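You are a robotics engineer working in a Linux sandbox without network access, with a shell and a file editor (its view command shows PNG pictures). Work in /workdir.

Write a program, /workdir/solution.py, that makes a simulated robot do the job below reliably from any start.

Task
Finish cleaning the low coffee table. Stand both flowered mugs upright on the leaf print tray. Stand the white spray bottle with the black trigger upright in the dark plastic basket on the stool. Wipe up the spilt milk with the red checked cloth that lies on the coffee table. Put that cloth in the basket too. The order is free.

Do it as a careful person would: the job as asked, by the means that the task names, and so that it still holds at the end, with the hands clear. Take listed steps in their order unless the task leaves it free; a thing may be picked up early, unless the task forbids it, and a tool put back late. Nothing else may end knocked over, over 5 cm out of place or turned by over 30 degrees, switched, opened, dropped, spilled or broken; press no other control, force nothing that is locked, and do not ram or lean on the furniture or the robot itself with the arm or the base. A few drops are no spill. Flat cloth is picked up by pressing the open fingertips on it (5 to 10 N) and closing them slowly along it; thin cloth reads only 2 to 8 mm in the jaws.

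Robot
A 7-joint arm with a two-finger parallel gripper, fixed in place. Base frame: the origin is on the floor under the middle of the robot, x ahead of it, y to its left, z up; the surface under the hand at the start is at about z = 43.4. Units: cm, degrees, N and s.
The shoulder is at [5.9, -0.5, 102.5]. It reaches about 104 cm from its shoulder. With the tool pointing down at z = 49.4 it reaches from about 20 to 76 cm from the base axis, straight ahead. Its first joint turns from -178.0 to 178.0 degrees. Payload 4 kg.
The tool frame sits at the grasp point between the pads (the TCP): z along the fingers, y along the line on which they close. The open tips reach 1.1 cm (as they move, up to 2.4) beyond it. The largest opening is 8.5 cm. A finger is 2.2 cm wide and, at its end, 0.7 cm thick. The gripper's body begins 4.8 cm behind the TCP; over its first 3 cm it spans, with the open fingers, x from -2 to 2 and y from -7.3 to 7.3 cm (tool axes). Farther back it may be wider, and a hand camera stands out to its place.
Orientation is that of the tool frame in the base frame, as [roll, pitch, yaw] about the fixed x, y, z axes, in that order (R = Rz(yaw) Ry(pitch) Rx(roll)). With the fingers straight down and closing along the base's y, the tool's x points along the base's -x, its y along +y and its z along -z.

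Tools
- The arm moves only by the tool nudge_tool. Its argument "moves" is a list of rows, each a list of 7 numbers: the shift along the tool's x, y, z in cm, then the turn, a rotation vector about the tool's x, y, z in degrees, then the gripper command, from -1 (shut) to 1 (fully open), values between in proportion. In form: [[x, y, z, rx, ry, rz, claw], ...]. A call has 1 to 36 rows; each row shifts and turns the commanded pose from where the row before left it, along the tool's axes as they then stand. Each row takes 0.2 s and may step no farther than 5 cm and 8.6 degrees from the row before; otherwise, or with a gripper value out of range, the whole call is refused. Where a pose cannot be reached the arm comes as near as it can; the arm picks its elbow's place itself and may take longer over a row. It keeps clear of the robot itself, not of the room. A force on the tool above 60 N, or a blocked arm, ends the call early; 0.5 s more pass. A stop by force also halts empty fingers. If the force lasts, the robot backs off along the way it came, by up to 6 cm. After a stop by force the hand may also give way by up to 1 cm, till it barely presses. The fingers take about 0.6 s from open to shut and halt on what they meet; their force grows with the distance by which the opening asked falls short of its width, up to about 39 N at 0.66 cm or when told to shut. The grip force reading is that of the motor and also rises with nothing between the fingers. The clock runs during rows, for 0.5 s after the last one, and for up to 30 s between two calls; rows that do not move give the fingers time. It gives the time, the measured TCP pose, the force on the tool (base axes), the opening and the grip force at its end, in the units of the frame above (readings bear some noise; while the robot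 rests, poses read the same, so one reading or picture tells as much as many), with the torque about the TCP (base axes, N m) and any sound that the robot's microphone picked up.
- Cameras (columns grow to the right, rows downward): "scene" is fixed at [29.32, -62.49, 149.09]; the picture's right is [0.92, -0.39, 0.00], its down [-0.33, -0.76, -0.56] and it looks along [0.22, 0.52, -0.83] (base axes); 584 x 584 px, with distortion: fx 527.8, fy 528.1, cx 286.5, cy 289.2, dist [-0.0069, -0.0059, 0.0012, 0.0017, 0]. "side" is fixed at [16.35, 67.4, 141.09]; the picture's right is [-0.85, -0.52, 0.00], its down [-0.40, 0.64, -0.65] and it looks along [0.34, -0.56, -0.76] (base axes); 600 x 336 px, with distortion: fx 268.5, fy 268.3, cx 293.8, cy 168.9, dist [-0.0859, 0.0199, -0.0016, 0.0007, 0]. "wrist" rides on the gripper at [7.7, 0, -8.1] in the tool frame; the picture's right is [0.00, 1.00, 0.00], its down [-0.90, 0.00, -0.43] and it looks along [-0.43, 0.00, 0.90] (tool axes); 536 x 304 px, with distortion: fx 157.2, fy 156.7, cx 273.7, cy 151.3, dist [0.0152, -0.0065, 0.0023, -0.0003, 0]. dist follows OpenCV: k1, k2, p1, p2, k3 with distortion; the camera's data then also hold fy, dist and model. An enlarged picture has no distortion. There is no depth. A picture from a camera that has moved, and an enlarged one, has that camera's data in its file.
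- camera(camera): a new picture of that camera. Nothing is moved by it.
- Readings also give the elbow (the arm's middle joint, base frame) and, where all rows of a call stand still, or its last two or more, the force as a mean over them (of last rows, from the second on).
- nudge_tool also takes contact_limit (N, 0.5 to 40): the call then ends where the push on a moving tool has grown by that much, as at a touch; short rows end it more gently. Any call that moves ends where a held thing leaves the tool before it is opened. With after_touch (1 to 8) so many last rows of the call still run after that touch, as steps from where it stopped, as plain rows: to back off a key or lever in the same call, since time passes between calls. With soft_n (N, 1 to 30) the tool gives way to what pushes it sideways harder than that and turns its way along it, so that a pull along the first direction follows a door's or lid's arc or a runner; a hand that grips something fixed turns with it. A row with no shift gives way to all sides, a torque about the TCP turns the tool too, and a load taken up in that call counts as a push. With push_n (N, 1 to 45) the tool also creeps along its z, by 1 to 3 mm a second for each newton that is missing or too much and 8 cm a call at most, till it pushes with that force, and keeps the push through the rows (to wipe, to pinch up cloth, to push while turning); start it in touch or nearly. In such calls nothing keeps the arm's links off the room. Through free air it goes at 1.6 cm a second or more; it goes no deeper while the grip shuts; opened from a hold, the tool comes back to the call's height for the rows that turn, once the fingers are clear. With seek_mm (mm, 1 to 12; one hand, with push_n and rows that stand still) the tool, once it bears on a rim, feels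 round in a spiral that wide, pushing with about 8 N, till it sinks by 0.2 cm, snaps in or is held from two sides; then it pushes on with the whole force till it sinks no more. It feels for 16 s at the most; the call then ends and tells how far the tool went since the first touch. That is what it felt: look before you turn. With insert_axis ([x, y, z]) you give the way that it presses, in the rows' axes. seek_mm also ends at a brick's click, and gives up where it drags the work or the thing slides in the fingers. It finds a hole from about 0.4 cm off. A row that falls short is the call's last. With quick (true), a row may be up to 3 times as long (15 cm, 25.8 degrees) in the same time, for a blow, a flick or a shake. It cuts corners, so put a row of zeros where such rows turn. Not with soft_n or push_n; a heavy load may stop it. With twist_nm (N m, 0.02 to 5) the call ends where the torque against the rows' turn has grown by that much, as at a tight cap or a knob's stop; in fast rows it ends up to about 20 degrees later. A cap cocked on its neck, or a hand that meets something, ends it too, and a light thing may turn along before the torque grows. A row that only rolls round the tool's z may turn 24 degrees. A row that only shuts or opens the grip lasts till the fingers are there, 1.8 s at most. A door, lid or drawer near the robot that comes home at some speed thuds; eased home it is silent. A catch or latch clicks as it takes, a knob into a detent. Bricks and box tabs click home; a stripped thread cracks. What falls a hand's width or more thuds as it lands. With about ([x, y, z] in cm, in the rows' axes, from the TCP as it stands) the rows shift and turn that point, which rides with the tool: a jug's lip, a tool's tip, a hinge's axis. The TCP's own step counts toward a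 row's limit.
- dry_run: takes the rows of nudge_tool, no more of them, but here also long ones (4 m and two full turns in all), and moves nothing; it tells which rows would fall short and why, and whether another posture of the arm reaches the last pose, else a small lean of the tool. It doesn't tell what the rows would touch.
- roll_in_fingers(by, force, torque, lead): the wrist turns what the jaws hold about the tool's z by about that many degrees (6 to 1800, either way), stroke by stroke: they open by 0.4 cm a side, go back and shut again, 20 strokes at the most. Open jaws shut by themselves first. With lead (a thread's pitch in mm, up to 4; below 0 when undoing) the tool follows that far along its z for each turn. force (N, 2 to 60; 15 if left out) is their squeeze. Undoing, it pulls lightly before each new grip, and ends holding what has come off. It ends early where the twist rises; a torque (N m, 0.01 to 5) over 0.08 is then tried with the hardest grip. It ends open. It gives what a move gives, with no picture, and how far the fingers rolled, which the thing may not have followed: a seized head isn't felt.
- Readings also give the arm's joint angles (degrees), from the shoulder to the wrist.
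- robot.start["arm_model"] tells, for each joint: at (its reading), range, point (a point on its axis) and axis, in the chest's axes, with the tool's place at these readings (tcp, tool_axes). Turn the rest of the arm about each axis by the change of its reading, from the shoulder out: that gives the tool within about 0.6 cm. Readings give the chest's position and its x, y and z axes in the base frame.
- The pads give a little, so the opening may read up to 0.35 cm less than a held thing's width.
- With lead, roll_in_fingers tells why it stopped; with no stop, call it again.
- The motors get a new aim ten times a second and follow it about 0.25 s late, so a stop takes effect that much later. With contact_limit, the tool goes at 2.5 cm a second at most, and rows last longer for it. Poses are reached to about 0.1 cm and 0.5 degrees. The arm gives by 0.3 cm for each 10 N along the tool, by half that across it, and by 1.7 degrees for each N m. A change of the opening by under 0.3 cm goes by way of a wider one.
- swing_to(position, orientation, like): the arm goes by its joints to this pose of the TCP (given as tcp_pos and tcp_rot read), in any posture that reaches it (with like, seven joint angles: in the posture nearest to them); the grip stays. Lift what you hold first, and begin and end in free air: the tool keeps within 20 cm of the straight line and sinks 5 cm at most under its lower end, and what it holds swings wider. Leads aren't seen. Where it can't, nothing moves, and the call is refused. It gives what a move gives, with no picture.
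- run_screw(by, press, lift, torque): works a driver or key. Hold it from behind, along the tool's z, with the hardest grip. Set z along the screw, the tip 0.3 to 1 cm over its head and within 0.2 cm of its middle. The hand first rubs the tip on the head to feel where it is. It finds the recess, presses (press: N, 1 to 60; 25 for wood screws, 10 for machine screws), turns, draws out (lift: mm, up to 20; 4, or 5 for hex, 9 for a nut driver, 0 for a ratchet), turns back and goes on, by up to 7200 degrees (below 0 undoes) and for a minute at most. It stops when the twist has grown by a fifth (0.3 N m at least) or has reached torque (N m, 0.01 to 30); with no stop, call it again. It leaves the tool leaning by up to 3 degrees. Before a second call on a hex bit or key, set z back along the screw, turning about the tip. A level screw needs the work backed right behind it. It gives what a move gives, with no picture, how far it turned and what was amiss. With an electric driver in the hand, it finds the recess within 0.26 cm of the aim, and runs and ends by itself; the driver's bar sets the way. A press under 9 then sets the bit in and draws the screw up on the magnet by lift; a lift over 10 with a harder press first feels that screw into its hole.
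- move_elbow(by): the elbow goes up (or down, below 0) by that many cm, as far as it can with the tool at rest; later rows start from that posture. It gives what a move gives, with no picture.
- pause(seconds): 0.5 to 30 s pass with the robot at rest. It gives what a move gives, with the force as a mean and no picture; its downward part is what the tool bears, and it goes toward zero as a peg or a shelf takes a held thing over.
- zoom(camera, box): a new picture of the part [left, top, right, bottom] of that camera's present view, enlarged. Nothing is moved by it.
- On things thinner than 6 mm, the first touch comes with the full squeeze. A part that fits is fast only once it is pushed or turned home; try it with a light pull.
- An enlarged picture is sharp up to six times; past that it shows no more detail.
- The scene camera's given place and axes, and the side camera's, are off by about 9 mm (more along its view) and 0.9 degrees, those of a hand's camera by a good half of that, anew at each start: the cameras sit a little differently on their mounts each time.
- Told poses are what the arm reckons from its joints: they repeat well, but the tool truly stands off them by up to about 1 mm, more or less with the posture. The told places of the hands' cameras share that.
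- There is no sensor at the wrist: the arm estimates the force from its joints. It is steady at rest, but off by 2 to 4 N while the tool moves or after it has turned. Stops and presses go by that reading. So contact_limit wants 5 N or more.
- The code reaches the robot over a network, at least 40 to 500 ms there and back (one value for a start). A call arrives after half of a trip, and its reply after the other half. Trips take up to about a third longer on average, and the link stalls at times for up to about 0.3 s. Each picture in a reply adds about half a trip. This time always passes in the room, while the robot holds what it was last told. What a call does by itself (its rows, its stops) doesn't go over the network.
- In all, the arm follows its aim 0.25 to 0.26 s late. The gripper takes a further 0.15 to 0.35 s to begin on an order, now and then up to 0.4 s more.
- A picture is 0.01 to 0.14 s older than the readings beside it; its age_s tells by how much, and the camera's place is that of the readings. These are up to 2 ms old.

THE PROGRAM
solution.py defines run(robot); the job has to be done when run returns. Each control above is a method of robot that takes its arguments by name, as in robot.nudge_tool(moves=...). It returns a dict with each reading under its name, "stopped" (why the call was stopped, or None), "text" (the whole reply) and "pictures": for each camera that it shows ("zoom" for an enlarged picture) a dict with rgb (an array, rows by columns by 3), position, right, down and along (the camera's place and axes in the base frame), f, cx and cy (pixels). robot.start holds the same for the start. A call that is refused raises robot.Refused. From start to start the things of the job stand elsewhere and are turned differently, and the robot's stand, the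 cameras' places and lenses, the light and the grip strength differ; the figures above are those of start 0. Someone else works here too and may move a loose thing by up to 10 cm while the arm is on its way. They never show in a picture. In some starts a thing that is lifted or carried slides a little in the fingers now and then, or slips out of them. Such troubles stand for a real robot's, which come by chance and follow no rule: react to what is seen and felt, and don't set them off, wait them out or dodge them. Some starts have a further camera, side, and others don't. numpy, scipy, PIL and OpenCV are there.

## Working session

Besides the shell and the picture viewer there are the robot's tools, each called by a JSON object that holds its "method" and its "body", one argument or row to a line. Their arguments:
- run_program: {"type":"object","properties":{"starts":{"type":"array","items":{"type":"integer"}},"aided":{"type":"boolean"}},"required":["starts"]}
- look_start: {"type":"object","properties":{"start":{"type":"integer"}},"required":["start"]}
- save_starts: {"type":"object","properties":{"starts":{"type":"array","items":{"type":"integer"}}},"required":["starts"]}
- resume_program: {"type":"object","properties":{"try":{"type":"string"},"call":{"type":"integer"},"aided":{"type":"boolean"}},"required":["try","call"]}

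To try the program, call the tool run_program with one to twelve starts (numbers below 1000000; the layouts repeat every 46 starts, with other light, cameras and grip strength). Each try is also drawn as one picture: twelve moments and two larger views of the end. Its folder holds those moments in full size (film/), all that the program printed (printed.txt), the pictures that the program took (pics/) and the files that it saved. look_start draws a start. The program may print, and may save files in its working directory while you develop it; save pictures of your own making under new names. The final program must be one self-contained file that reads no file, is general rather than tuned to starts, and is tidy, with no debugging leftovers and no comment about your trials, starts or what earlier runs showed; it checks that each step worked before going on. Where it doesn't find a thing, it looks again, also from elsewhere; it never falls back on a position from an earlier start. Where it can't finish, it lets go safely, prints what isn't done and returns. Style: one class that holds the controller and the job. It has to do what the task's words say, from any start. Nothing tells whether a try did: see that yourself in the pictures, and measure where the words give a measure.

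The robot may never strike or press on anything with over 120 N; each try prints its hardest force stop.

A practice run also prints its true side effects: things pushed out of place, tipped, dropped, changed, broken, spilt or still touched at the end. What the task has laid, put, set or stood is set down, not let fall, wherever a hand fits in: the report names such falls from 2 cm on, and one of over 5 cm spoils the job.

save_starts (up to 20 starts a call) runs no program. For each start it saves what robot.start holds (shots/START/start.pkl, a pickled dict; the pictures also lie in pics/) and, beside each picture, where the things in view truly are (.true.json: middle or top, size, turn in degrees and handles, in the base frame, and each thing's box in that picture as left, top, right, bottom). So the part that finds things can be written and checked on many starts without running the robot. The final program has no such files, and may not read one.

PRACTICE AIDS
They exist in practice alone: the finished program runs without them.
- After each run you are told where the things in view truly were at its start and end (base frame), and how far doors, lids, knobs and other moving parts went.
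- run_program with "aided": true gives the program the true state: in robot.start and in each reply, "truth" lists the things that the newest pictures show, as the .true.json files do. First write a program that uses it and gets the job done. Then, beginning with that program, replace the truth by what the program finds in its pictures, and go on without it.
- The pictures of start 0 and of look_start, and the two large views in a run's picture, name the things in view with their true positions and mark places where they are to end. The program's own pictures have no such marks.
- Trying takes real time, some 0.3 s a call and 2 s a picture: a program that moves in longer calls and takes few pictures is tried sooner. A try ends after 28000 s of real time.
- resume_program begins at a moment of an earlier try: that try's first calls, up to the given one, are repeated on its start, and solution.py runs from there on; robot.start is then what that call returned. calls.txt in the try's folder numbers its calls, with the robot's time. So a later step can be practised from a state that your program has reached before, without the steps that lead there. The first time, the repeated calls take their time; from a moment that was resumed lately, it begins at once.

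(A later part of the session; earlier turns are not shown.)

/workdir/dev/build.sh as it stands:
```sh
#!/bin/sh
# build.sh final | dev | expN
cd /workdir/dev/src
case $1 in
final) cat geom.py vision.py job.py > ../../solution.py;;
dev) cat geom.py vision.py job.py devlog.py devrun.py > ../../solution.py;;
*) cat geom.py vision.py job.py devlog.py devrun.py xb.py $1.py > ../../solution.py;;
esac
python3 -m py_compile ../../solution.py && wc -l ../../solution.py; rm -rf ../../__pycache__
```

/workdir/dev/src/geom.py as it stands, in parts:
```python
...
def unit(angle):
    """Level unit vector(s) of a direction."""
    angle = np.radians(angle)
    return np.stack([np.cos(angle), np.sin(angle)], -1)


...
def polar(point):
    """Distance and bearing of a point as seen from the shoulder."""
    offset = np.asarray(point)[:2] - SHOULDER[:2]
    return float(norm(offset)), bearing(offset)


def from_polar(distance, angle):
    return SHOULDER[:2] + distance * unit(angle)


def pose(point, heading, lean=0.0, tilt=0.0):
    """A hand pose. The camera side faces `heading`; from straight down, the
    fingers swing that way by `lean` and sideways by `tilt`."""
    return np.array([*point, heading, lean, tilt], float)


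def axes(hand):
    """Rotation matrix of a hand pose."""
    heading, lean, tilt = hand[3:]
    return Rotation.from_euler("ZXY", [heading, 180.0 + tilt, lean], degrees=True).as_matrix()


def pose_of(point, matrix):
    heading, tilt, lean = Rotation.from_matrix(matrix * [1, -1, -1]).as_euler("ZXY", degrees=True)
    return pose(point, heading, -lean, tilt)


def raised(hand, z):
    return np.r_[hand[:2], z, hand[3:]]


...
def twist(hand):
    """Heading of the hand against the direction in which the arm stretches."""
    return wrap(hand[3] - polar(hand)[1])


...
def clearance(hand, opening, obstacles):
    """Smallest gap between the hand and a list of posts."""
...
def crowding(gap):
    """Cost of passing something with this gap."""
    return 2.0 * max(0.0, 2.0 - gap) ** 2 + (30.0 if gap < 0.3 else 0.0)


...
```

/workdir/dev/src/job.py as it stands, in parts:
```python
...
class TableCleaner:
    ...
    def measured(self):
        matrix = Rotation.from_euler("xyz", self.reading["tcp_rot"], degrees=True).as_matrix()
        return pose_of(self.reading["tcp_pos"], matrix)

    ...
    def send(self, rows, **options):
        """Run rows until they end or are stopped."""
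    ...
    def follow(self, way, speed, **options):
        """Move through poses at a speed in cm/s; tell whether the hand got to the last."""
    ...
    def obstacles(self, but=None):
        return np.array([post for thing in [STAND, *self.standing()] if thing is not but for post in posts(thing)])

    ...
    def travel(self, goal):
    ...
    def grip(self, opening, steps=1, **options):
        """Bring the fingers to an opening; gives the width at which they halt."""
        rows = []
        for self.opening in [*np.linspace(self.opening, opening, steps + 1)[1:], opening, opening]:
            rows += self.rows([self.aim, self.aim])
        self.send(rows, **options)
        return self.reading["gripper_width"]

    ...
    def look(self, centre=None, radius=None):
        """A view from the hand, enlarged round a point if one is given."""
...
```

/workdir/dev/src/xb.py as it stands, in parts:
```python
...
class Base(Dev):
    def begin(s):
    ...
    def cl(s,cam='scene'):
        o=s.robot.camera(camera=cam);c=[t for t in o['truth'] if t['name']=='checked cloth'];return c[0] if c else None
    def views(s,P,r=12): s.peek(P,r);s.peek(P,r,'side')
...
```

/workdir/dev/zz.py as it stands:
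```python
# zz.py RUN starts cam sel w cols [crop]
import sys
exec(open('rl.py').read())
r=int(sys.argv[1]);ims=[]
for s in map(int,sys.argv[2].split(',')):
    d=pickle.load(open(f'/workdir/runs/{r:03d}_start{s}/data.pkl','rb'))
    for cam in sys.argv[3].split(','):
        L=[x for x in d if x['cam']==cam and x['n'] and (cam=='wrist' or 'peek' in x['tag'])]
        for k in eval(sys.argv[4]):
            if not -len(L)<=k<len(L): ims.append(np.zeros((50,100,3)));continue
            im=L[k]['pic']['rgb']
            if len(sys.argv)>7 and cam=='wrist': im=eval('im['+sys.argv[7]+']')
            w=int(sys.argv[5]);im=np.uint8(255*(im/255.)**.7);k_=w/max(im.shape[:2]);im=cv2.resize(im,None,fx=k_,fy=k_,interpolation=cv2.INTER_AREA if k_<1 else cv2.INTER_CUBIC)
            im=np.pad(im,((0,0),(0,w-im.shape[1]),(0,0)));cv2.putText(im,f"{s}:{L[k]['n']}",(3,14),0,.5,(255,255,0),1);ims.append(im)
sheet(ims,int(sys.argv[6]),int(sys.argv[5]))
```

View /workdir/dev/a.png

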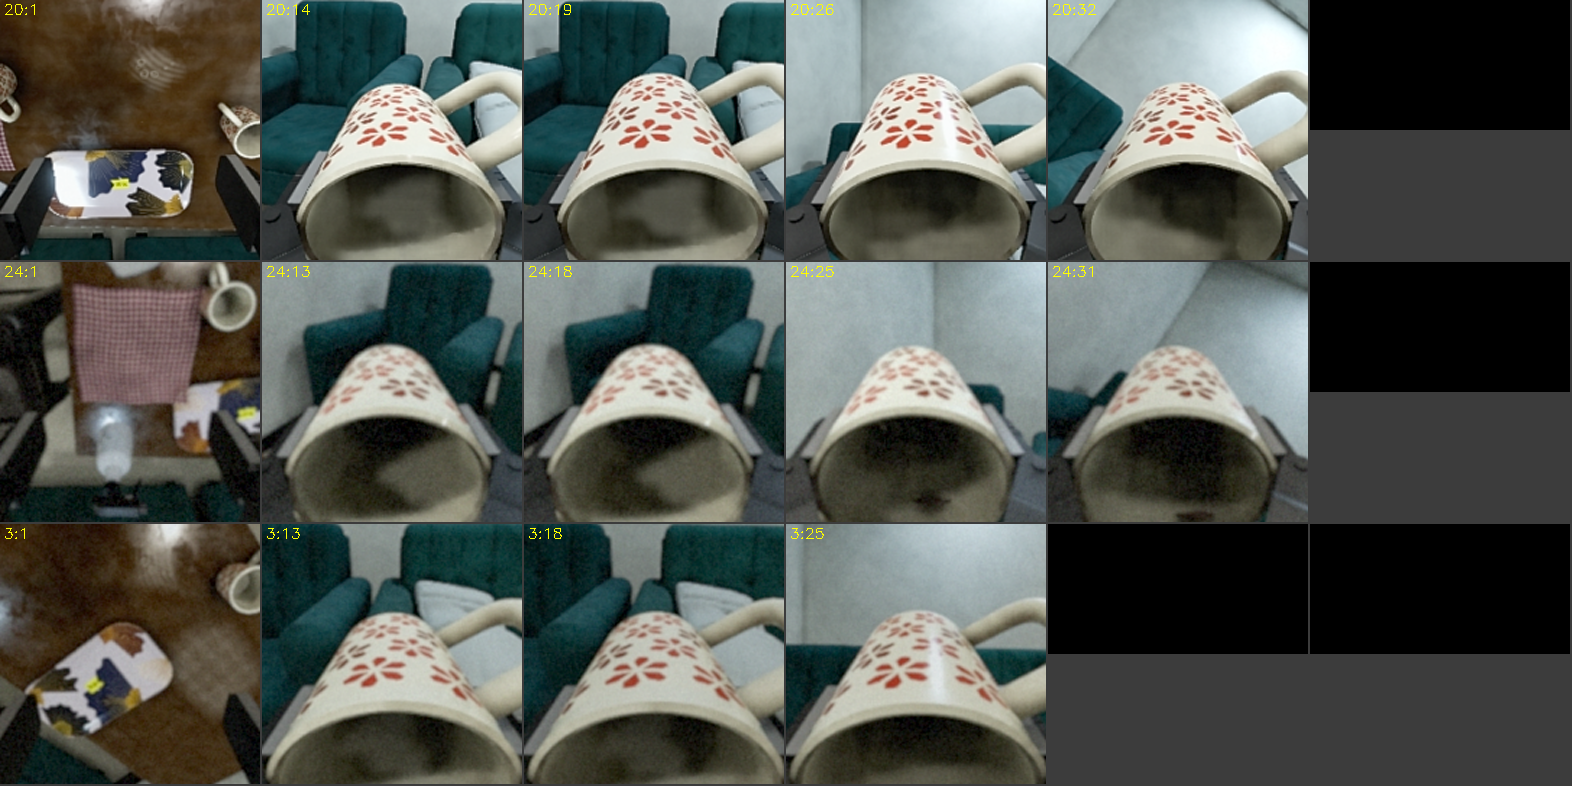

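```bash
cd /workdir/dev
cat > src/exp14.py <<'E'
O=[]
class Exp(Base):
    def at(s,M,r):
        h=pose([*from_polar(55+31*np.sin(np.radians(M)),s.a),s.wz-31*np.cos(np.radians(M))],s.a,M)
        return pose_of(h[:3],axes(h)@Rotation.from_euler('z',r,degrees=True).as_matrix())
    def path(s,*stops):
        rows=[]
        for M,r in stops:
            if M is None:
                n=max(1,int(np.ceil(abs(r-s.r)/22)));rows+=[[0,0,0,0,0,float(r-s.r)/n,-1]]*n;s.r=r
            else:
                n=int(np.hypot(M-s.M,r-s.r)/8)+1
                rows+=s.rows([s.at(*q) for q in np.linspace((s.M,s.r),(M,r),n+1)]);s.M,s.r=M,r
        s.send(rows)
    def shake(s,d):
        d=list(d@axes(s.at(s.M,s.r)))
        s.send([[*(k*x for x in d),0,0,0,-1] for k in [1,-1,-1,1]*3],quick=True)
    def work(s):
        s.begin();m=s.m;obs=s.obstacles(but=m);R=np.random.default_rng(2);U=R.uniform
        hs=[pose([*m.xy,49.1],m.yaw-r,0) for r in(-55,-30,0,30,55,125,235,150,180,210)]
        h=min(hs,key=lambda h:(abs(twist(h))>142)*99+crowding(clearance(h,8.5,obs))+10*unit(h[3])@s.v)
        s.travel(raised(h,58));s.follow([h],6);s.grip(6.9,3);s.grip(0)
        s.follow([raised(h,84)],12);s.a=polar(h)[1];s.wz=100;s.M=70;s.r=0
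        s.follow([pose([*from_polar(60,s.a),84],s.a,30),s.at(70,0)],20)
        cam=None;k=0
        while s.reading['time']<330:
            g=R.choice([1,-1]);k+=1
            if s.var==0: s.path((None,g*U(20,165)),(U(85,138),g*U(20,165)),(None,-g*U(20,165)),(U(85,138),-g*U(20,165)))
            if s.var==1: s.path((110,s.r),(None,g*165),(None,-g*165),(None,g*165),(None,-g*U(0,90)),(150,0),(None,g*90),(None,-g*90),(None,0),(U(50,90),0))
            if s.var==2:
                for q in (g,-g):
                    s.path((U(95,138),s.r),(None,q*U(20,165)));s.shake(np.r_[7*unit(s.a+U(-60,60)),U(-3,3)])
            if s.var==3: s.path((135 if k%5==0 else U(95,108),s.r),(None,165),(None,-165),(None,U(60,165)),(None,-U(60,165)))
            s.path((None,0))
            s.aim=s.measured();s.send(s.rows([s.aim,s.at(s.M,0)]))
            c=cam and s.cl(cam)
            for cc in('scene','side','wrist'):
                if not c and (cc in s.cams): c=s.cl(cc);cam=cc
            z=s.reading['tcp_pos'][2]
            if k%2==0: s.look()
            if not c or c['top_z']<z-20: print(s.no,'FREE' if c else 'GONE',k,s.reading['time']);s.look();return
        s.path((88,0),(None,100));s.views(np.array(s.reading['tcp_pos']));s.path((None,-100));s.views(np.array(s.reading['tcp_pos']))
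        print(s.no,'stuck',k,s.reading['gripper_width'])
E
sh build.sh exp14
```

```text
1422 ../../solution.py
```

{"method": "run_program", "body": {
  "starts": [20,66,112,158,24,70,116,162,3,49,95,141],
  "aided": true
}}

```text
start 20: the program ran to its end; ended at 347 s after 149 calls; force stops 0; side effects: mug tipped; mug is still touched; cloth was laid on the spill, not wiped over it; picture: runs/025_start20/film.png
truly, at the start (base frame, cm): flowered mug middle [56.2, 55.4, 47.7], turned -133.0 degrees; leaf print tray top [74.0, 31.5, 43.7], turned -90.0 degrees; flowered mug middle [49.9, 10.9, 47.7], turned 31.0 degrees; spray bottle middle [77.0, 1.5, 52.0], turned -90.0 degrees; plastic basket top [57.8, -41.6, 45.3], turned -178.0 degrees; checked cloth middle [57.0, -4.9, 43.5], its own corners [[43.9, 8.7, 43.8], [43.3, -17.3, 43.5], [69.5, -18.1, 43.5], [69.9, 8.0, 43.5]], 100% lying open; plastic basket middle [57.8, -41.6, 50.7], turned -178.0 degrees
truly, at the end (base frame, cm): flowered mug middle [56.2, 55.4, 47.7], turned -133.0 degrees; leaf print tray top [74.0, 31.5, 43.7], turned -90.0 degrees; flowered mug middle [91.1, 20.6, 100.2], turned 96.0 degrees; spray bottle middle [77.0, 1.5, 52.0], turned -90.0 degrees; plastic basket top [57.8, -41.6, 45.3], turned -178.0 degrees; checked cloth middle [96.2, 17.3, 87.2], its own corners [[94.0, 17.5, 95.4], [93.9, 13.3, 77.4], [102.7, 18.9, 72.0], [93.8, 9.9, 85.8]], 12% lying open; plastic basket middle [57.8, -41.6, 50.7], turned -178.0 degrees; black spray nozzle middle [77.0, 7.4, 64.0], turned to 90.0 degrees (shut 0.0, open 90.0); spray head middle [77.0, 2.3, 54.6], turned -90.0 degrees; black spray trigger middle [77.0, 6.3, 60.6], turned to -0.0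 degrees (shut 0.0, open 22.0)
truly, parts that move: black spray trigger turns from 0 (shut) to 22 (open) degrees: -0 at the start, -0 to -0 on the way, -0 at the end; black spray nozzle turns from 0 (shut) to 90 (open) degrees: 90 at the start, 90 to 90 on the way, 90 at the end
20 stuck 29 7.25

start 66: the program ran to its end; ended at 365 s after 85 calls; force stops 0; side effects: mug tipped; mug is still touched; cloth was laid on the spill, not wiped over it; picture: runs/025_start66/film.png
truly, at the start (base frame, cm): flowered mug middle [56.2, 55.4, 47.7], turned -133.0 degrees; leaf print tray top [74.0, 31.5, 43.7], turned -90.0 degrees; flowered mug middle [49.9, 10.9, 47.7], turned 31.0 degrees; spray bottle middle [77.0, 1.5, 52.0], turned -90.0 degrees; plastic basket top [57.8, -41.6, 45.3], turned -178.0 degrees; checked cloth middle [57.0, -4.9, 43.5], its own corners [[43.9, 8.7, 43.8], [43.3, -17.3, 43.5], [69.5, -18.0, 43.5], [69.9, 8.0, 43.5]], 100% lying open; plastic basket middle [57.8, -41.6, 50.7], turned -178.0 degrees
truly, at the end (base frame, cm): flowered mug middle [56.2, 55.4, 47.7], turned -133.0 degrees; leaf print tray top [74.0, 31.5, 43.7], turned -90.0 degrees; flowered mug middle [91.0, 21.0, 100.2], turned 97.0 degrees; spray bottle middle [77.0, 1.5, 52.0], turned -90.0 degrees; plastic basket top [57.8, -41.6, 45.3], turned -178.0 degrees; checked cloth middle [95.9, 17.1, 87.1], its own corners [[94.2, 18.1, 95.3], [96.3, 10.2, 78.0], [102.0, 17.9, 71.8], [93.1, 11.1, 85.4]], 13% lying open; plastic basket middle [57.8, -41.6, 50.7], turned -178.0 degrees; black spray nozzle middle [77.0, 7.4, 64.0], turned to 90.0 degrees (shut 0.0, open 90.0); spray head middle [77.0, 2.3, 54.6], turned -90.0 degrees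; black spray trigger middle [77.0, 6.3, 60.6], turned to -0.0 degrees (shut 0.0, open 22.0)
truly, parts that move: black spray trigger turns from 0 (shut) to 22 (open) degrees: -0 at the start, -0 to -0 on the way, -0 at the end; black spray nozzle turns from 0 (shut) to 90 (open) degrees: 90 at the start, 90 to 90 on the way, 90 at the end
66 stuck 11 7.23

start 112: the program ran to its end; ended at 338 s after 141 calls; force stops 0; side effects: mug tipped; mug is still touched; cloth was laid on the spill, not wiped over it; picture: runs/025_start112/film.png
truly, at the start (base frame, cm): flowered mug middle [56.2, 55.4, 47.7], turned -133.0 degrees; leaf print tray top [74.0, 31.5, 43.7], turned -90.0 degrees; flowered mug middle [49.9, 10.9, 47.7], turned 31.0 degrees; spray bottle middle [77.0, 1.5, 52.0], turned -90.0 degrees; plastic basket top [57.8, -41.6, 45.3], turned -178.0 degrees; checked cloth middle [57.0, -4.9, 43.5], its own corners [[43.9, 8.7, 43.8], [43.3, -17.3, 43.5], [69.5, -18.0, 43.5], [69.9, 8.0, 43.5]], 100% lying open; plastic basket middle [57.8, -41.6, 50.7], turned -178.0 degrees; spray head middle [77.0, 2.3, 54.6], turned -90.0 degrees; black spray nozzle middle [77.0, 7.4, 64.0], turned to 90.0 degrees (shut 0.0, open 90.0); black spray trigger middle [77.0, 6.3, 60.6], turned to -0.0 degrees (shut 0.0, open 22.0)
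truly, at the end (base frame, cm): flowered mug middle [56.2, 55.4, 47.7], turned -133.0 degrees; leaf print tray top [74.0, 31.5, 43.7], turned -90.0 degrees; flowered mug middle [90.9, 20.9, 99.9], turned 101.0 degrees; spray bottle middle [77.0, 1.5, 52.0], turned -90.0 degrees; plastic basket top [57.8, -41.6, 45.3], turned -178.0 degrees; checked cloth middle [96.0, 17.9, 86.5], its own corners [[94.4, 18.6, 95.0], [94.6, 13.9, 76.9], [96.1, 14.5, 71.0], [94.6, 14.1, 84.3]], 8% lying open; plastic basket middle [57.8, -41.6, 50.7], turned -178.0 degrees; black spray nozzle middle [77.0, 7.4, 64.0], turned to 90.0 degrees (shut 0.0, open 90.0); spray head middle [77.0, 2.3, 54.6], turned -90.0 degrees; black spray trigger middle [77.0, 6.3, 60.6], turned to -0.0 degrees (shut 0.0, open 22.0)
truly, parts that move: black spray nozzle turns from 0 (shut) to 90 (open) degrees: 90 at the start, 90 to 90 on the way, 90 at the end; black spray trigger turns from 0 (shut) to 22 (open) degrees: -0 at the start, -0 to -0 on the way, -0 at the end
112 stuck 17 7.28

start 158: the program ran to its end; ended at 43 s after 14 calls; force stops 0; side effects: cloth was laid on the spill, not wiped over it; picture: runs/025_start158/film.png
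truly, at the start (base frame, cm): flowered mug middle [56.2, 55.4, 47.7], turned -133.0 degrees; leaf print tray top [74.0, 31.5, 43.7], turned -90.0 degrees; flowered mug middle [49.9, 10.9, 47.7], turned 31.0 degrees; spray bottle middle [77.0, 1.5, 52.0], turned -90.0 degrees; checked cloth middle [57.0, -4.9, 43.5], its own corners [[43.9, 8.7, 43.8], [43.3, -17.3, 43.5], [69.5, -18.1, 43.5], [69.9, 8.0, 43.5]], 100% lying open; plastic basket middle [57.8, -41.6, 50.7], turned -178.0 degrees
truly, at the end (base frame, cm): flowered mug middle [56.2, 55.4, 47.7], turned -133.0 degrees; leaf print tray top [74.0, 31.5, 43.7], turned -90.0 degrees; flowered mug middle [49.3, 10.4, 47.7], turned 34.0 degrees; spray bottle middle [77.0, 1.5, 52.0], turned -90.0 degrees; checked cloth middle [56.8, -4.7, 43.5], its own corners [[43.8, 8.2, 43.7], [43.2, -17.2, 43.5], [69.5, -17.6, 43.5], [69.3, 8.5, 43.5]], 100% lying open; plastic basket middle [57.8, -41.6, 50.7], turned -178.0 degrees; black spray nozzle middle [77.0, 7.4, 64.0], turned to 90.0 degrees (shut 0.0, open 90.0)
truly, parts that move: black spray trigger turns from 0 (shut) to 22 (open) degrees: -0 at the start, -0 to -0 on the way, -0 at the end; black spray nozzle turns from 0 (shut) to 90 (open) degrees: 90 at the start, 90 to 90 on the way, 90 at the end
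138 FREE 1 41.9

start 24: the program ran to its end; ended at 56 s after 23 calls; force stops 0; side effects: mug tipped; mug is still touched; cloth was laid on the spill, not wiped over it; picture: runs/025_start24/film.png
truly, at the start (base frame, cm): flowered mug middle [58.1, 41.7, 47.7], turned 123.0 degrees; leaf print tray top [78.4, 37.4, 43.7], turned -83.0 degrees; flowered mug middle [49.9, 25.4, 47.7], turned -160.0 degrees; spray bottle middle [84.9, 5.0, 52.0], turned -90.0 degrees; plastic basket top [70.0, -22.7, 45.3], turned 3.0 degrees; checked cloth middle [62.0, 10.1, 43.6], its own corners [[48.8, 23.5, 44.9], [48.2, -2.1, 43.5], [74.4, -2.8, 43.5], [74.4, 22.5, 45.8]], 100% lying open; plastic basket middle [70.0, -22.7, 50.7], turned 3.0 degrees; black spray nozzle middle [84.9, 10.9, 64.0], turned to 90.0 degrees (shut 0.0, open 90.0); spray head middle [84.9, 5.8, 54.6], turned -90.0 degrees; black spray trigger middle [84.9, 9.8, 60.6], turned to -0.0 degrees (shut 0.0, open 22.0)
truly, at the end (base frame, cm): flowered mug middle [58.1, 41.7, 47.7], turned 123.0 degrees; leaf print tray top [78.4, 37.4, 43.7], turned -83.0 degrees; flowered mug middle [80.5, 44.1, 107.5], turned 109.0 degrees; spray bottle middle [84.9, 5.0, 52.0], turned -90.0 degrees; plastic basket top [70.0, -22.7, 45.3], turned 3.0 degrees; checked cloth middle [70.6, 51.3, 45.5], its own corners [[70.2, 69.2, 43.5], [64.9, 47.4, 43.5], [68.0, 38.1, 44.3], [65.1, 49.2, 44.3]], 34% lying open; plastic basket middle [70.0, -22.7, 50.7], turned 3.0 degrees
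truly, parts that move: black spray nozzle turns from 0 (shut) to 90 (open) degrees: 90 at the start, 90 to 90 on the way, 90 at the end; black spray trigger turns from 0 (shut) to 22 (open) degrees: -0 at the start, -0 to -0 on the way, -0 at the end
24 FREE 3 56.0

start 70: the program ran to its end; ended at 58 s after 15 calls; force stops 0; side effects: mug tipped; mug is still touched; cloth was laid on the spill, not wiped over it; picture: runs/025_start70/film.png
truly, at the start (base frame, cm): flowered mug middle [58.1, 41.7, 47.7], turned 123.0 degrees; leaf print tray top [78.4, 37.4, 43.7], turned -83.0 degrees; flowered mug middle [49.9, 25.4, 47.7], turned -160.0 degrees; spray bottle middle [84.9, 5.0, 52.0], turned -90.0 degrees; plastic basket top [70.0, -22.7, 45.3], turned 3.0 degrees; checked cloth middle [62.0, 10.1, 43.6], its own corners [[48.8, 23.5, 44.9], [48.2, -2.1, 43.5], [74.4, -2.8, 43.5], [74.4, 22.5, 45.8]], 100% lying open; plastic basket middle [70.0, -22.7, 50.7], turned 3.0 degrees
truly, at the end (base frame, cm): flowered mug middle [58.1, 41.7, 47.7], turned 123.0 degrees; leaf print tray top [78.4, 37.4, 43.7], turned -83.0 degrees; flowered mug middle [80.7, 44.3, 94.2], turned 129.0 degrees; spray bottle middle [84.9, 5.0, 52.0], turned -90.0 degrees; plastic basket top [70.0, -22.7, 45.3], turned 3.0 degrees; checked cloth middle [67.6, 41.4, 45.0], its own corners [[62.3, 58.0, 43.7], [69.5, 45.3, 43.9], [70.1, 25.5, 45.1], [69.4, 48.0, 43.9]], 38% lying open; plastic basket middle [70.0, -22.7, 50.7], turned 3.0 degrees
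truly, parts that move: black spray nozzle turns from 0 (shut) to 90 (open) degrees: 90 at the start, 90 to 90 on the way, 90 at the end; black spray trigger turns from 0 (shut) to 22 (open) degrees: -0 at the start, -0 to -0 on the way, -0 at the end
70 FREE 1 56.5

start 116: the program ran to its end; ended at 42 s after 16 calls; force stops 0; side effects: mug tipped; mug is still touched; cloth was laid on the spill, not wiped over it; picture: runs/025_start116/film.png
truly, at the start (base frame, cm): flowered mug middle [58.1, 41.7, 47.7], turned 123.0 degrees; leaf print tray top [78.4, 37.4, 43.7], turned -83.0 degrees; flowered mug middle [49.9, 25.4, 47.7], turned -160.0 degrees; spray bottle middle [84.9, 5.0, 52.0], turned -90.0 degrees; plastic basket top [70.0, -22.7, 45.3], turned 3.0 degrees; checked cloth middle [62.0, 10.1, 43.6], its own corners [[48.8, 23.5, 44.9], [48.2, -2.1, 43.5], [74.4, -2.8, 43.5], [74.4, 22.5, 45.8]], 100% lying open; plastic basket middle [70.0, -22.7, 50.7], turned 3.0 degrees; black spray nozzle middle [84.9, 10.9, 64.0], turned to 90.0 degrees (shut 0.0, open 90.0); spray head middle [84.9, 5.8, 54.6], turned -90.0 degrees; black spray trigger middle [84.9, 9.8, 60.6], turned to -0.0 degrees (shut 0.0, open 22.0)
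truly, at the end (base frame, cm): flowered mug middle [58.1, 41.7, 47.7], turned 123.0 degrees; leaf print tray top [78.4, 37.4, 43.7], turned -83.0 degrees; flowered mug middle [76.3, 41.8, 118.2], turned 97.0 degrees; spray bottle middle [84.9, 5.0, 52.0], turned -90.0 degrees; plastic basket top [70.0, -22.7, 45.3], turned 3.0 degrees; checked cloth middle [69.7, 44.9, 45.1], its own corners [[79.8, 58.0, 46.6], [67.3, 37.9, 45.4], [62.2, 36.0, 43.5], [69.0, 39.8, 47.6]], 31% lying open; plastic basket middle [70.0, -22.7, 50.7], turned 3.0 degrees
truly, parts that move: black spray nozzle turns from 0 (shut) to 90 (open) degrees: 90 at the start, 90 to 90 on the way, 90 at the end; black spray trigger turns from 0 (shut) to 22 (open) degrees: -0 at the start, -0 to -0 on the way, -0 at the end
116 FREE 1 41.5

start 162: the program ran to its end; ended at 341 s after 107 calls; force stops 0; side effects: mug tipped; mug is still touched; cloth was laid on the spill, not wiped over it; picture: runs/025_start162/film.png
truly, at the start (base frame, cm): flowered mug middle [58.1, 41.7, 47.7], turned 123.0 degrees; leaf print tray top [78.4, 37.4, 43.7], turned -83.0 degrees; flowered mug middle [49.9, 25.4, 47.7], turned -160.0 degrees; spray bottle middle [84.9, 5.0, 52.0], turned -90.0 degrees; plastic basket top [70.0, -22.7, 45.3], turned 3.0 degrees; checked cloth middle [62.0, 10.1, 43.6], its own corners [[48.8, 23.5, 44.9], [48.2, -2.1, 43.5], [74.4, -2.8, 43.5], [74.4, 22.5, 45.8]], 100% lying open; plastic basket middle [70.0, -22.7, 50.7], turned 3.0 degrees
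truly, at the end (base frame, cm): flowered mug middle [58.1, 41.7, 47.7], turned 123.0 degrees; leaf print tray top [78.4, 37.4, 43.7], turned -83.0 degrees; flowered mug middle [82.7, 41.8, 97.9], turned -62.0 degrees; spray bottle middle [84.9, 5.0, 52.0], turned -90.0 degrees; plastic basket top [70.0, -22.7, 45.3], turned 3.0 degrees; checked cloth middle [80.4, 36.0, 82.9], its own corners [[81.7, 38.2, 99.5], [84.1, 39.6, 76.9], [81.4, 34.5, 66.2], [77.2, 32.6, 78.2]], 11% lying open; plastic basket middle [70.0, -22.7, 50.7], turned 3.0 degrees
truly, parts that move: black spray nozzle turns from 0 (shut) to 90 (open) degrees: 90 at the start, 90 to 90 on the way, 90 at the end; black spray trigger turns from 0 (shut) to 22 (open) degrees: -0 at the start, -0 to -0 on the way, -0 at the end
138 stuck 17 7.2

start 3: the program ran to its end; ended at 78 s after 32 calls; force stops 0; side effects: mug tipped; cloth on the floor; mug is still touched; cloth was laid on the spill, not wiped over it; picture: runs/025_start3/film.png
truly, at the start (base frame, cm): flowered mug middle [55.1, 11.0, 47.7], turned 150.0 degrees; leaf print tray top [81.2, -18.0, 43.7], turned 128.0 degrees; flowered mug middle [40.5, -31.9, 47.7], turned -42.0 degrees; spray bottle middle [50.4, -51.4, 52.0], turned -135.0 degrees; plastic basket top [7.0, -70.1, 45.3], turned 42.0 degrees; checked cloth middle [30.1, -43.5, 43.6], its own corners [[30.9, -24.7, 43.5], [11.7, -42.3, 43.5], [29.7, -61.5, 43.5], [48.1, -43.3, 43.5]], 100% lying open; plastic basket middle [7.0, -70.1, 50.7], turned 42.0 degrees; black spray nozzle middle [54.6, -47.2, 64.0], turned to 90.0 degrees (shut 0.0, open 90.0); black spray trigger middle [53.8, -48.0, 60.6], turned to -0.0 degrees (shut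 0.0, open 22.0)
truly, at the end (base frame, cm): flowered mug middle [55.1, 11.0, 47.7], turned 150.0 degrees; leaf print tray top [81.2, -18.0, 43.7], turned 128.0 degrees; flowered mug middle [62.7, -54.5, 122.4], turned -159.0 degrees; spray bottle middle [50.4, -51.4, 52.0], turned -135.0 degrees; plastic basket top [7.0, -70.1, 45.3], turned 42.0 degrees; checked cloth middle [75.4, -62.8, 1.3], its own corners [[74.5, -64.6, 0.1], [88.2, -60.4, 0.1], [86.1, -69.1, 0.1], [67.2, -53.4, 0.1]], 38% lying open; plastic basket middle [7.0, -70.1, 50.7], turned 42.0 degrees
truly, parts that move: black spray nozzle turns from 0 (shut) to 90 (open) degrees: 90 at the start, 90 to 90 on the way, 90 at the end; black spray trigger turns from 0 (shut) to 22 (open) degrees: -0 at the start, -0 to -0 on the way, -0 at the end
3 FREE 5 78.0

start 49: the program ran to its end; ended at 57 s after 15 calls; force stops 0; side effects: mug tipped; mug is still touched; cloth was laid on the spill, not wiped over it; picture: runs/025_start49/film.png
truly, at the start (base frame, cm): flowered mug middle [55.1, 11.0, 47.7], turned 150.0 degrees; leaf print tray top [81.2, -17.9, 43.7], turned 128.0 degrees; flowered mug middle [40.5, -31.9, 47.7], turned -42.0 degrees; spray bottle middle [50.4, -51.4, 52.0], turned -135.0 degrees; plastic basket top [7.0, -70.1, 45.3], turned 42.0 degrees; checked cloth middle [30.1, -43.5, 43.6], its own corners [[30.9, -24.7, 43.5], [11.7, -42.3, 43.5], [29.7, -61.5, 43.5], [48.1, -43.3, 43.5]], 100% lying open; plastic basket middle [7.0, -70.1, 50.7], turned 42.0 degrees
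truly, at the end (base frame, cm): flowered mug middle [55.1, 11.0, 47.7], turned 150.0 degrees; leaf print tray top [81.2, -17.9, 43.7], turned 128.0 degrees; flowered mug middle [69.0, -60.5, 96.5], turned -122.0 degrees; spray bottle middle [50.4, -51.4, 52.0], turned -135.0 degrees; plastic basket top [7.0, -70.1, 45.3], turned 42.0 degrees; checked cloth middle [40.2, -52.7, 44.7], its own corners [[26.7, -55.5, 43.5], [41.2, -43.7, 45.2], [49.0, -46.7, 43.5], [48.7, -63.6, 43.6]], 45% lying open; plastic basket middle [7.0, -70.1, 50.7], turned 42.0 degrees; black spray nozzle middle [54.6, -47.2, 64.0], turned to 90.0 degrees (shut 0.0, open 90.0); spray head middle [51.0, -50.9, 54.6], turned -135.0 degrees; black spray trigger middle [53.8, -48.0, 60.6], turned to -0.0 degrees (shut 0.0, open 22.0)
truly, parts that move: black spray trigger turns from 0 (shut) to 22 (open) degrees: -0 at the start, -0 to -0 on the way, -0 at the end; black spray nozzle turns from 0 (shut) to 90 (open) degrees: 90 at the start, 90 to 90 on the way, 90 at the end
49 FREE 1 56.0

start 95: the program ran to its end; ended at 217 s after 77 calls; force stops 0; side effects: mug tipped; cloth on the floor; mug is still touched; cloth was laid on the spill, not wiped over it; picture: runs/025_start95/film.png
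truly, at the start (base frame, cm): flowered mug middle [55.1, 11.0, 47.7], turned 150.0 degrees; leaf print tray top [81.2, -17.9, 43.7], turned 128.0 degrees; flowered mug middle [40.5, -31.9, 47.7], turned -42.0 degrees; spray bottle middle [50.4, -51.4, 52.0], turned -135.0 degrees; plastic basket top [7.0, -70.1, 45.3], turned 42.0 degrees; checked cloth middle [30.1, -43.5, 43.6], its own corners [[30.9, -24.7, 43.5], [11.7, -42.3, 43.5], [29.7, -61.5, 43.5], [48.1, -43.3, 43.5]], 100% lying open; plastic basket middle [7.0, -70.1, 50.7], turned 42.0 degrees; black spray nozzle middle [54.6, -47.2, 64.0], turned to 90.0 degrees (shut 0.0, open 90.0)
truly, at the end (base frame, cm): flowered mug middle [55.1, 11.0, 47.7], turned 150.0 degrees; leaf print tray top [81.2, -17.9, 43.7], turned 128.0 degrees; flowered mug middle [66.0, -57.6, 116.2], turned -149.0 degrees; spray bottle middle [50.4, -51.4, 52.0], turned -135.0 degrees; plastic basket top [7.0, -70.1, 45.3], turned 42.0 degrees; checked cloth middle [68.8, -53.1, 0.8], its own corners [[67.1, -63.0, 0.1], [61.2, -52.0, 0.6], [57.9, -43.5, 2.5], [82.5, -49.1, 0.1]], 49% lying open; plastic basket middle [7.0, -70.1, 50.7], turned 42.0 degrees
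truly, parts that move: black spray nozzle turns from 0 (shut) to 90 (open) degrees: 90 at the start, 90 to 90 on the way, 90 at the end; black spray trigger turns from 0 (shut) to 22 (open) degrees: -0 at the start, -0 to -0 on the way, -0 at the end
95 FREE 9 215.2

start 141: the program ran to its end; ended at 345 s after 108 calls; force stops 0; side effects: mug tipped; mug is still touched; cloth was laid on the spill, not wiped over it; picture: runs/025_start141/film.png
truly, at the start (base frame, cm): flowered mug middle [55.1, 11.0, 47.7], turned 150.0 degrees; leaf print tray top [81.2, -17.9, 43.7], turned 128.0 degrees; flowered mug middle [40.5, -31.9, 47.7], turned -42.0 degrees; spray bottle middle [50.4, -51.4, 52.0], turned -135.0 degrees; plastic basket top [7.0, -70.1, 45.3], turned 42.0 degrees; checked cloth middle [30.1, -43.5, 43.6], its own corners [[30.9, -24.7, 43.5], [11.7, -42.3, 43.5], [29.7, -61.5, 43.5], [48.1, -43.3, 43.5]], 100% lying open; plastic basket middle [7.0, -70.1, 50.7], turned 42.0 degrees; spray head middle [51.0, -50.9, 54.6], turned -135.0 degrees; black spray nozzle middle [54.6, -47.2, 64.0], turned to 90.0 degrees (shut 0.0, open 90.0); black spray trigger middle [53.8, -48.0, 60.6], turned to -0.0 degrees (shut 0.0, open 22.0)
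truly, at the end (base frame, cm): flowered mug middle [55.1, 11.0, 47.7], turned 150.0 degrees; leaf print tray top [81.2, -17.9, 43.7], turned 128.0 degrees; flowered mug middle [70.1, -59.9, 100.4], turned 30.0 degrees; spray bottle middle [50.4, -51.4, 52.0], turned -135.0 degrees; plastic basket top [7.0, -70.1, 45.3], turned 42.0 degrees; checked cloth middle [66.4, -65.2, 88.6], its own corners [[62.8, -60.4, 94.3], [66.6, -67.8, 76.0], [64.2, -63.3, 74.5], [71.0, -64.3, 90.8]], 10% lying open; plastic basket middle [7.0, -70.1, 50.7], turned 42.0 degrees; black spray nozzle middle [54.6, -47.2, 64.0], turned to 90.0 degrees (shut 0.0, open 90.0); spray head middle [51.0, -50.9, 54.6], turned -135.0 degrees; black spray trigger middle [53.8, -48.0, 60.6], turned to -0.0 degrees (shut 0.0, open 22.0)
truly, parts that move: black spray nozzle turns from 0 (shut) to 90 (open) degrees: 90 at the start, 90 to 90 on the way, 90 at the end; black spray trigger turns from 0 (shut) to 22 (open) degrees: -0 at the start, -0 to -0 on the way, -0 at the end
138 stuck 17 7.3
```

```bash
cd /workdir/dev
python3 zz.py 25 20,66,112 scene,side "[-2,-1]" 300 4
```

```text
(no output)
```

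View /workdir/dev/a.png

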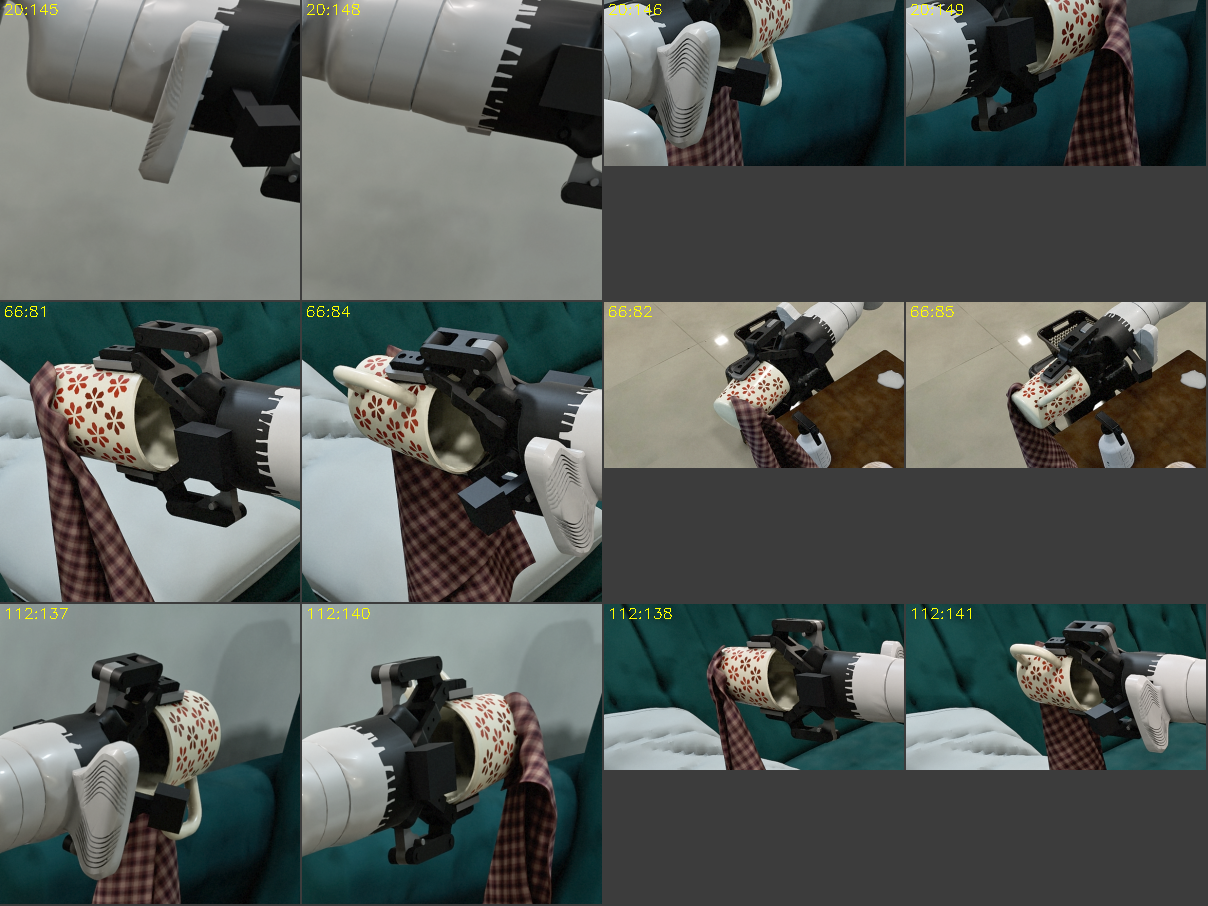

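```bash
cd /workdir/dev; python3 - <<'E'
s=open('src/exp14.py').read()
a=s.index("            if s.var==0:");b=s.index("            s.path((None,0))\n")
s=s[:a]+'''            hi=90 if s.no%46==20 else 150
            if s.var==1: s.path((None,g*U(20,165)),(U(20,hi),g*U(20,165)),(None,-g*U(20,165)),(U(20,hi),-g*U(20,165)))
            if s.var==0:
                q=1 if hi>90 and k%2 else -1
                s.path((90+20*q,s.r),(None,g*165),(None,-g*165),(None,g*165),(None,-g*U(0,90)),(90+60*q,0),(None,g*120),(None,-g*120),(None,0))
            if s.var==2:
                for q in (g,-g):
                    s.path((U(20,hi),s.r),(None,q*U(20,165)));s.shake(np.r_[8*unit(s.a+U(-90,90)),U(-5,5)])
'''+s[b:]
s=s.replace("<330","<260").replace("from_polar(55+31","from_polar(52+31").replace("s.wz=100","s.wz=112").replace("s.follow([pose([*from_polar(60,s.a),84],s.a,30),s.at(70,0)],20)","s.follow([pose([*from_polar(60,s.a),88],s.a,30),s.at(70,0)],20)")
s=s.replace("s.views(np.array(s.reading['tcp_pos']))","s.views(np.array(s.reading['tcp_pos'])+np.r_[3*unit(s.a),0],9)")
s=s.replace("if k%2==0: s.look()","s.look()")
open('src/exp15.py','w').write(s)
E
sh build.sh exp15
```

```text
1424 ../../solution.py
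```

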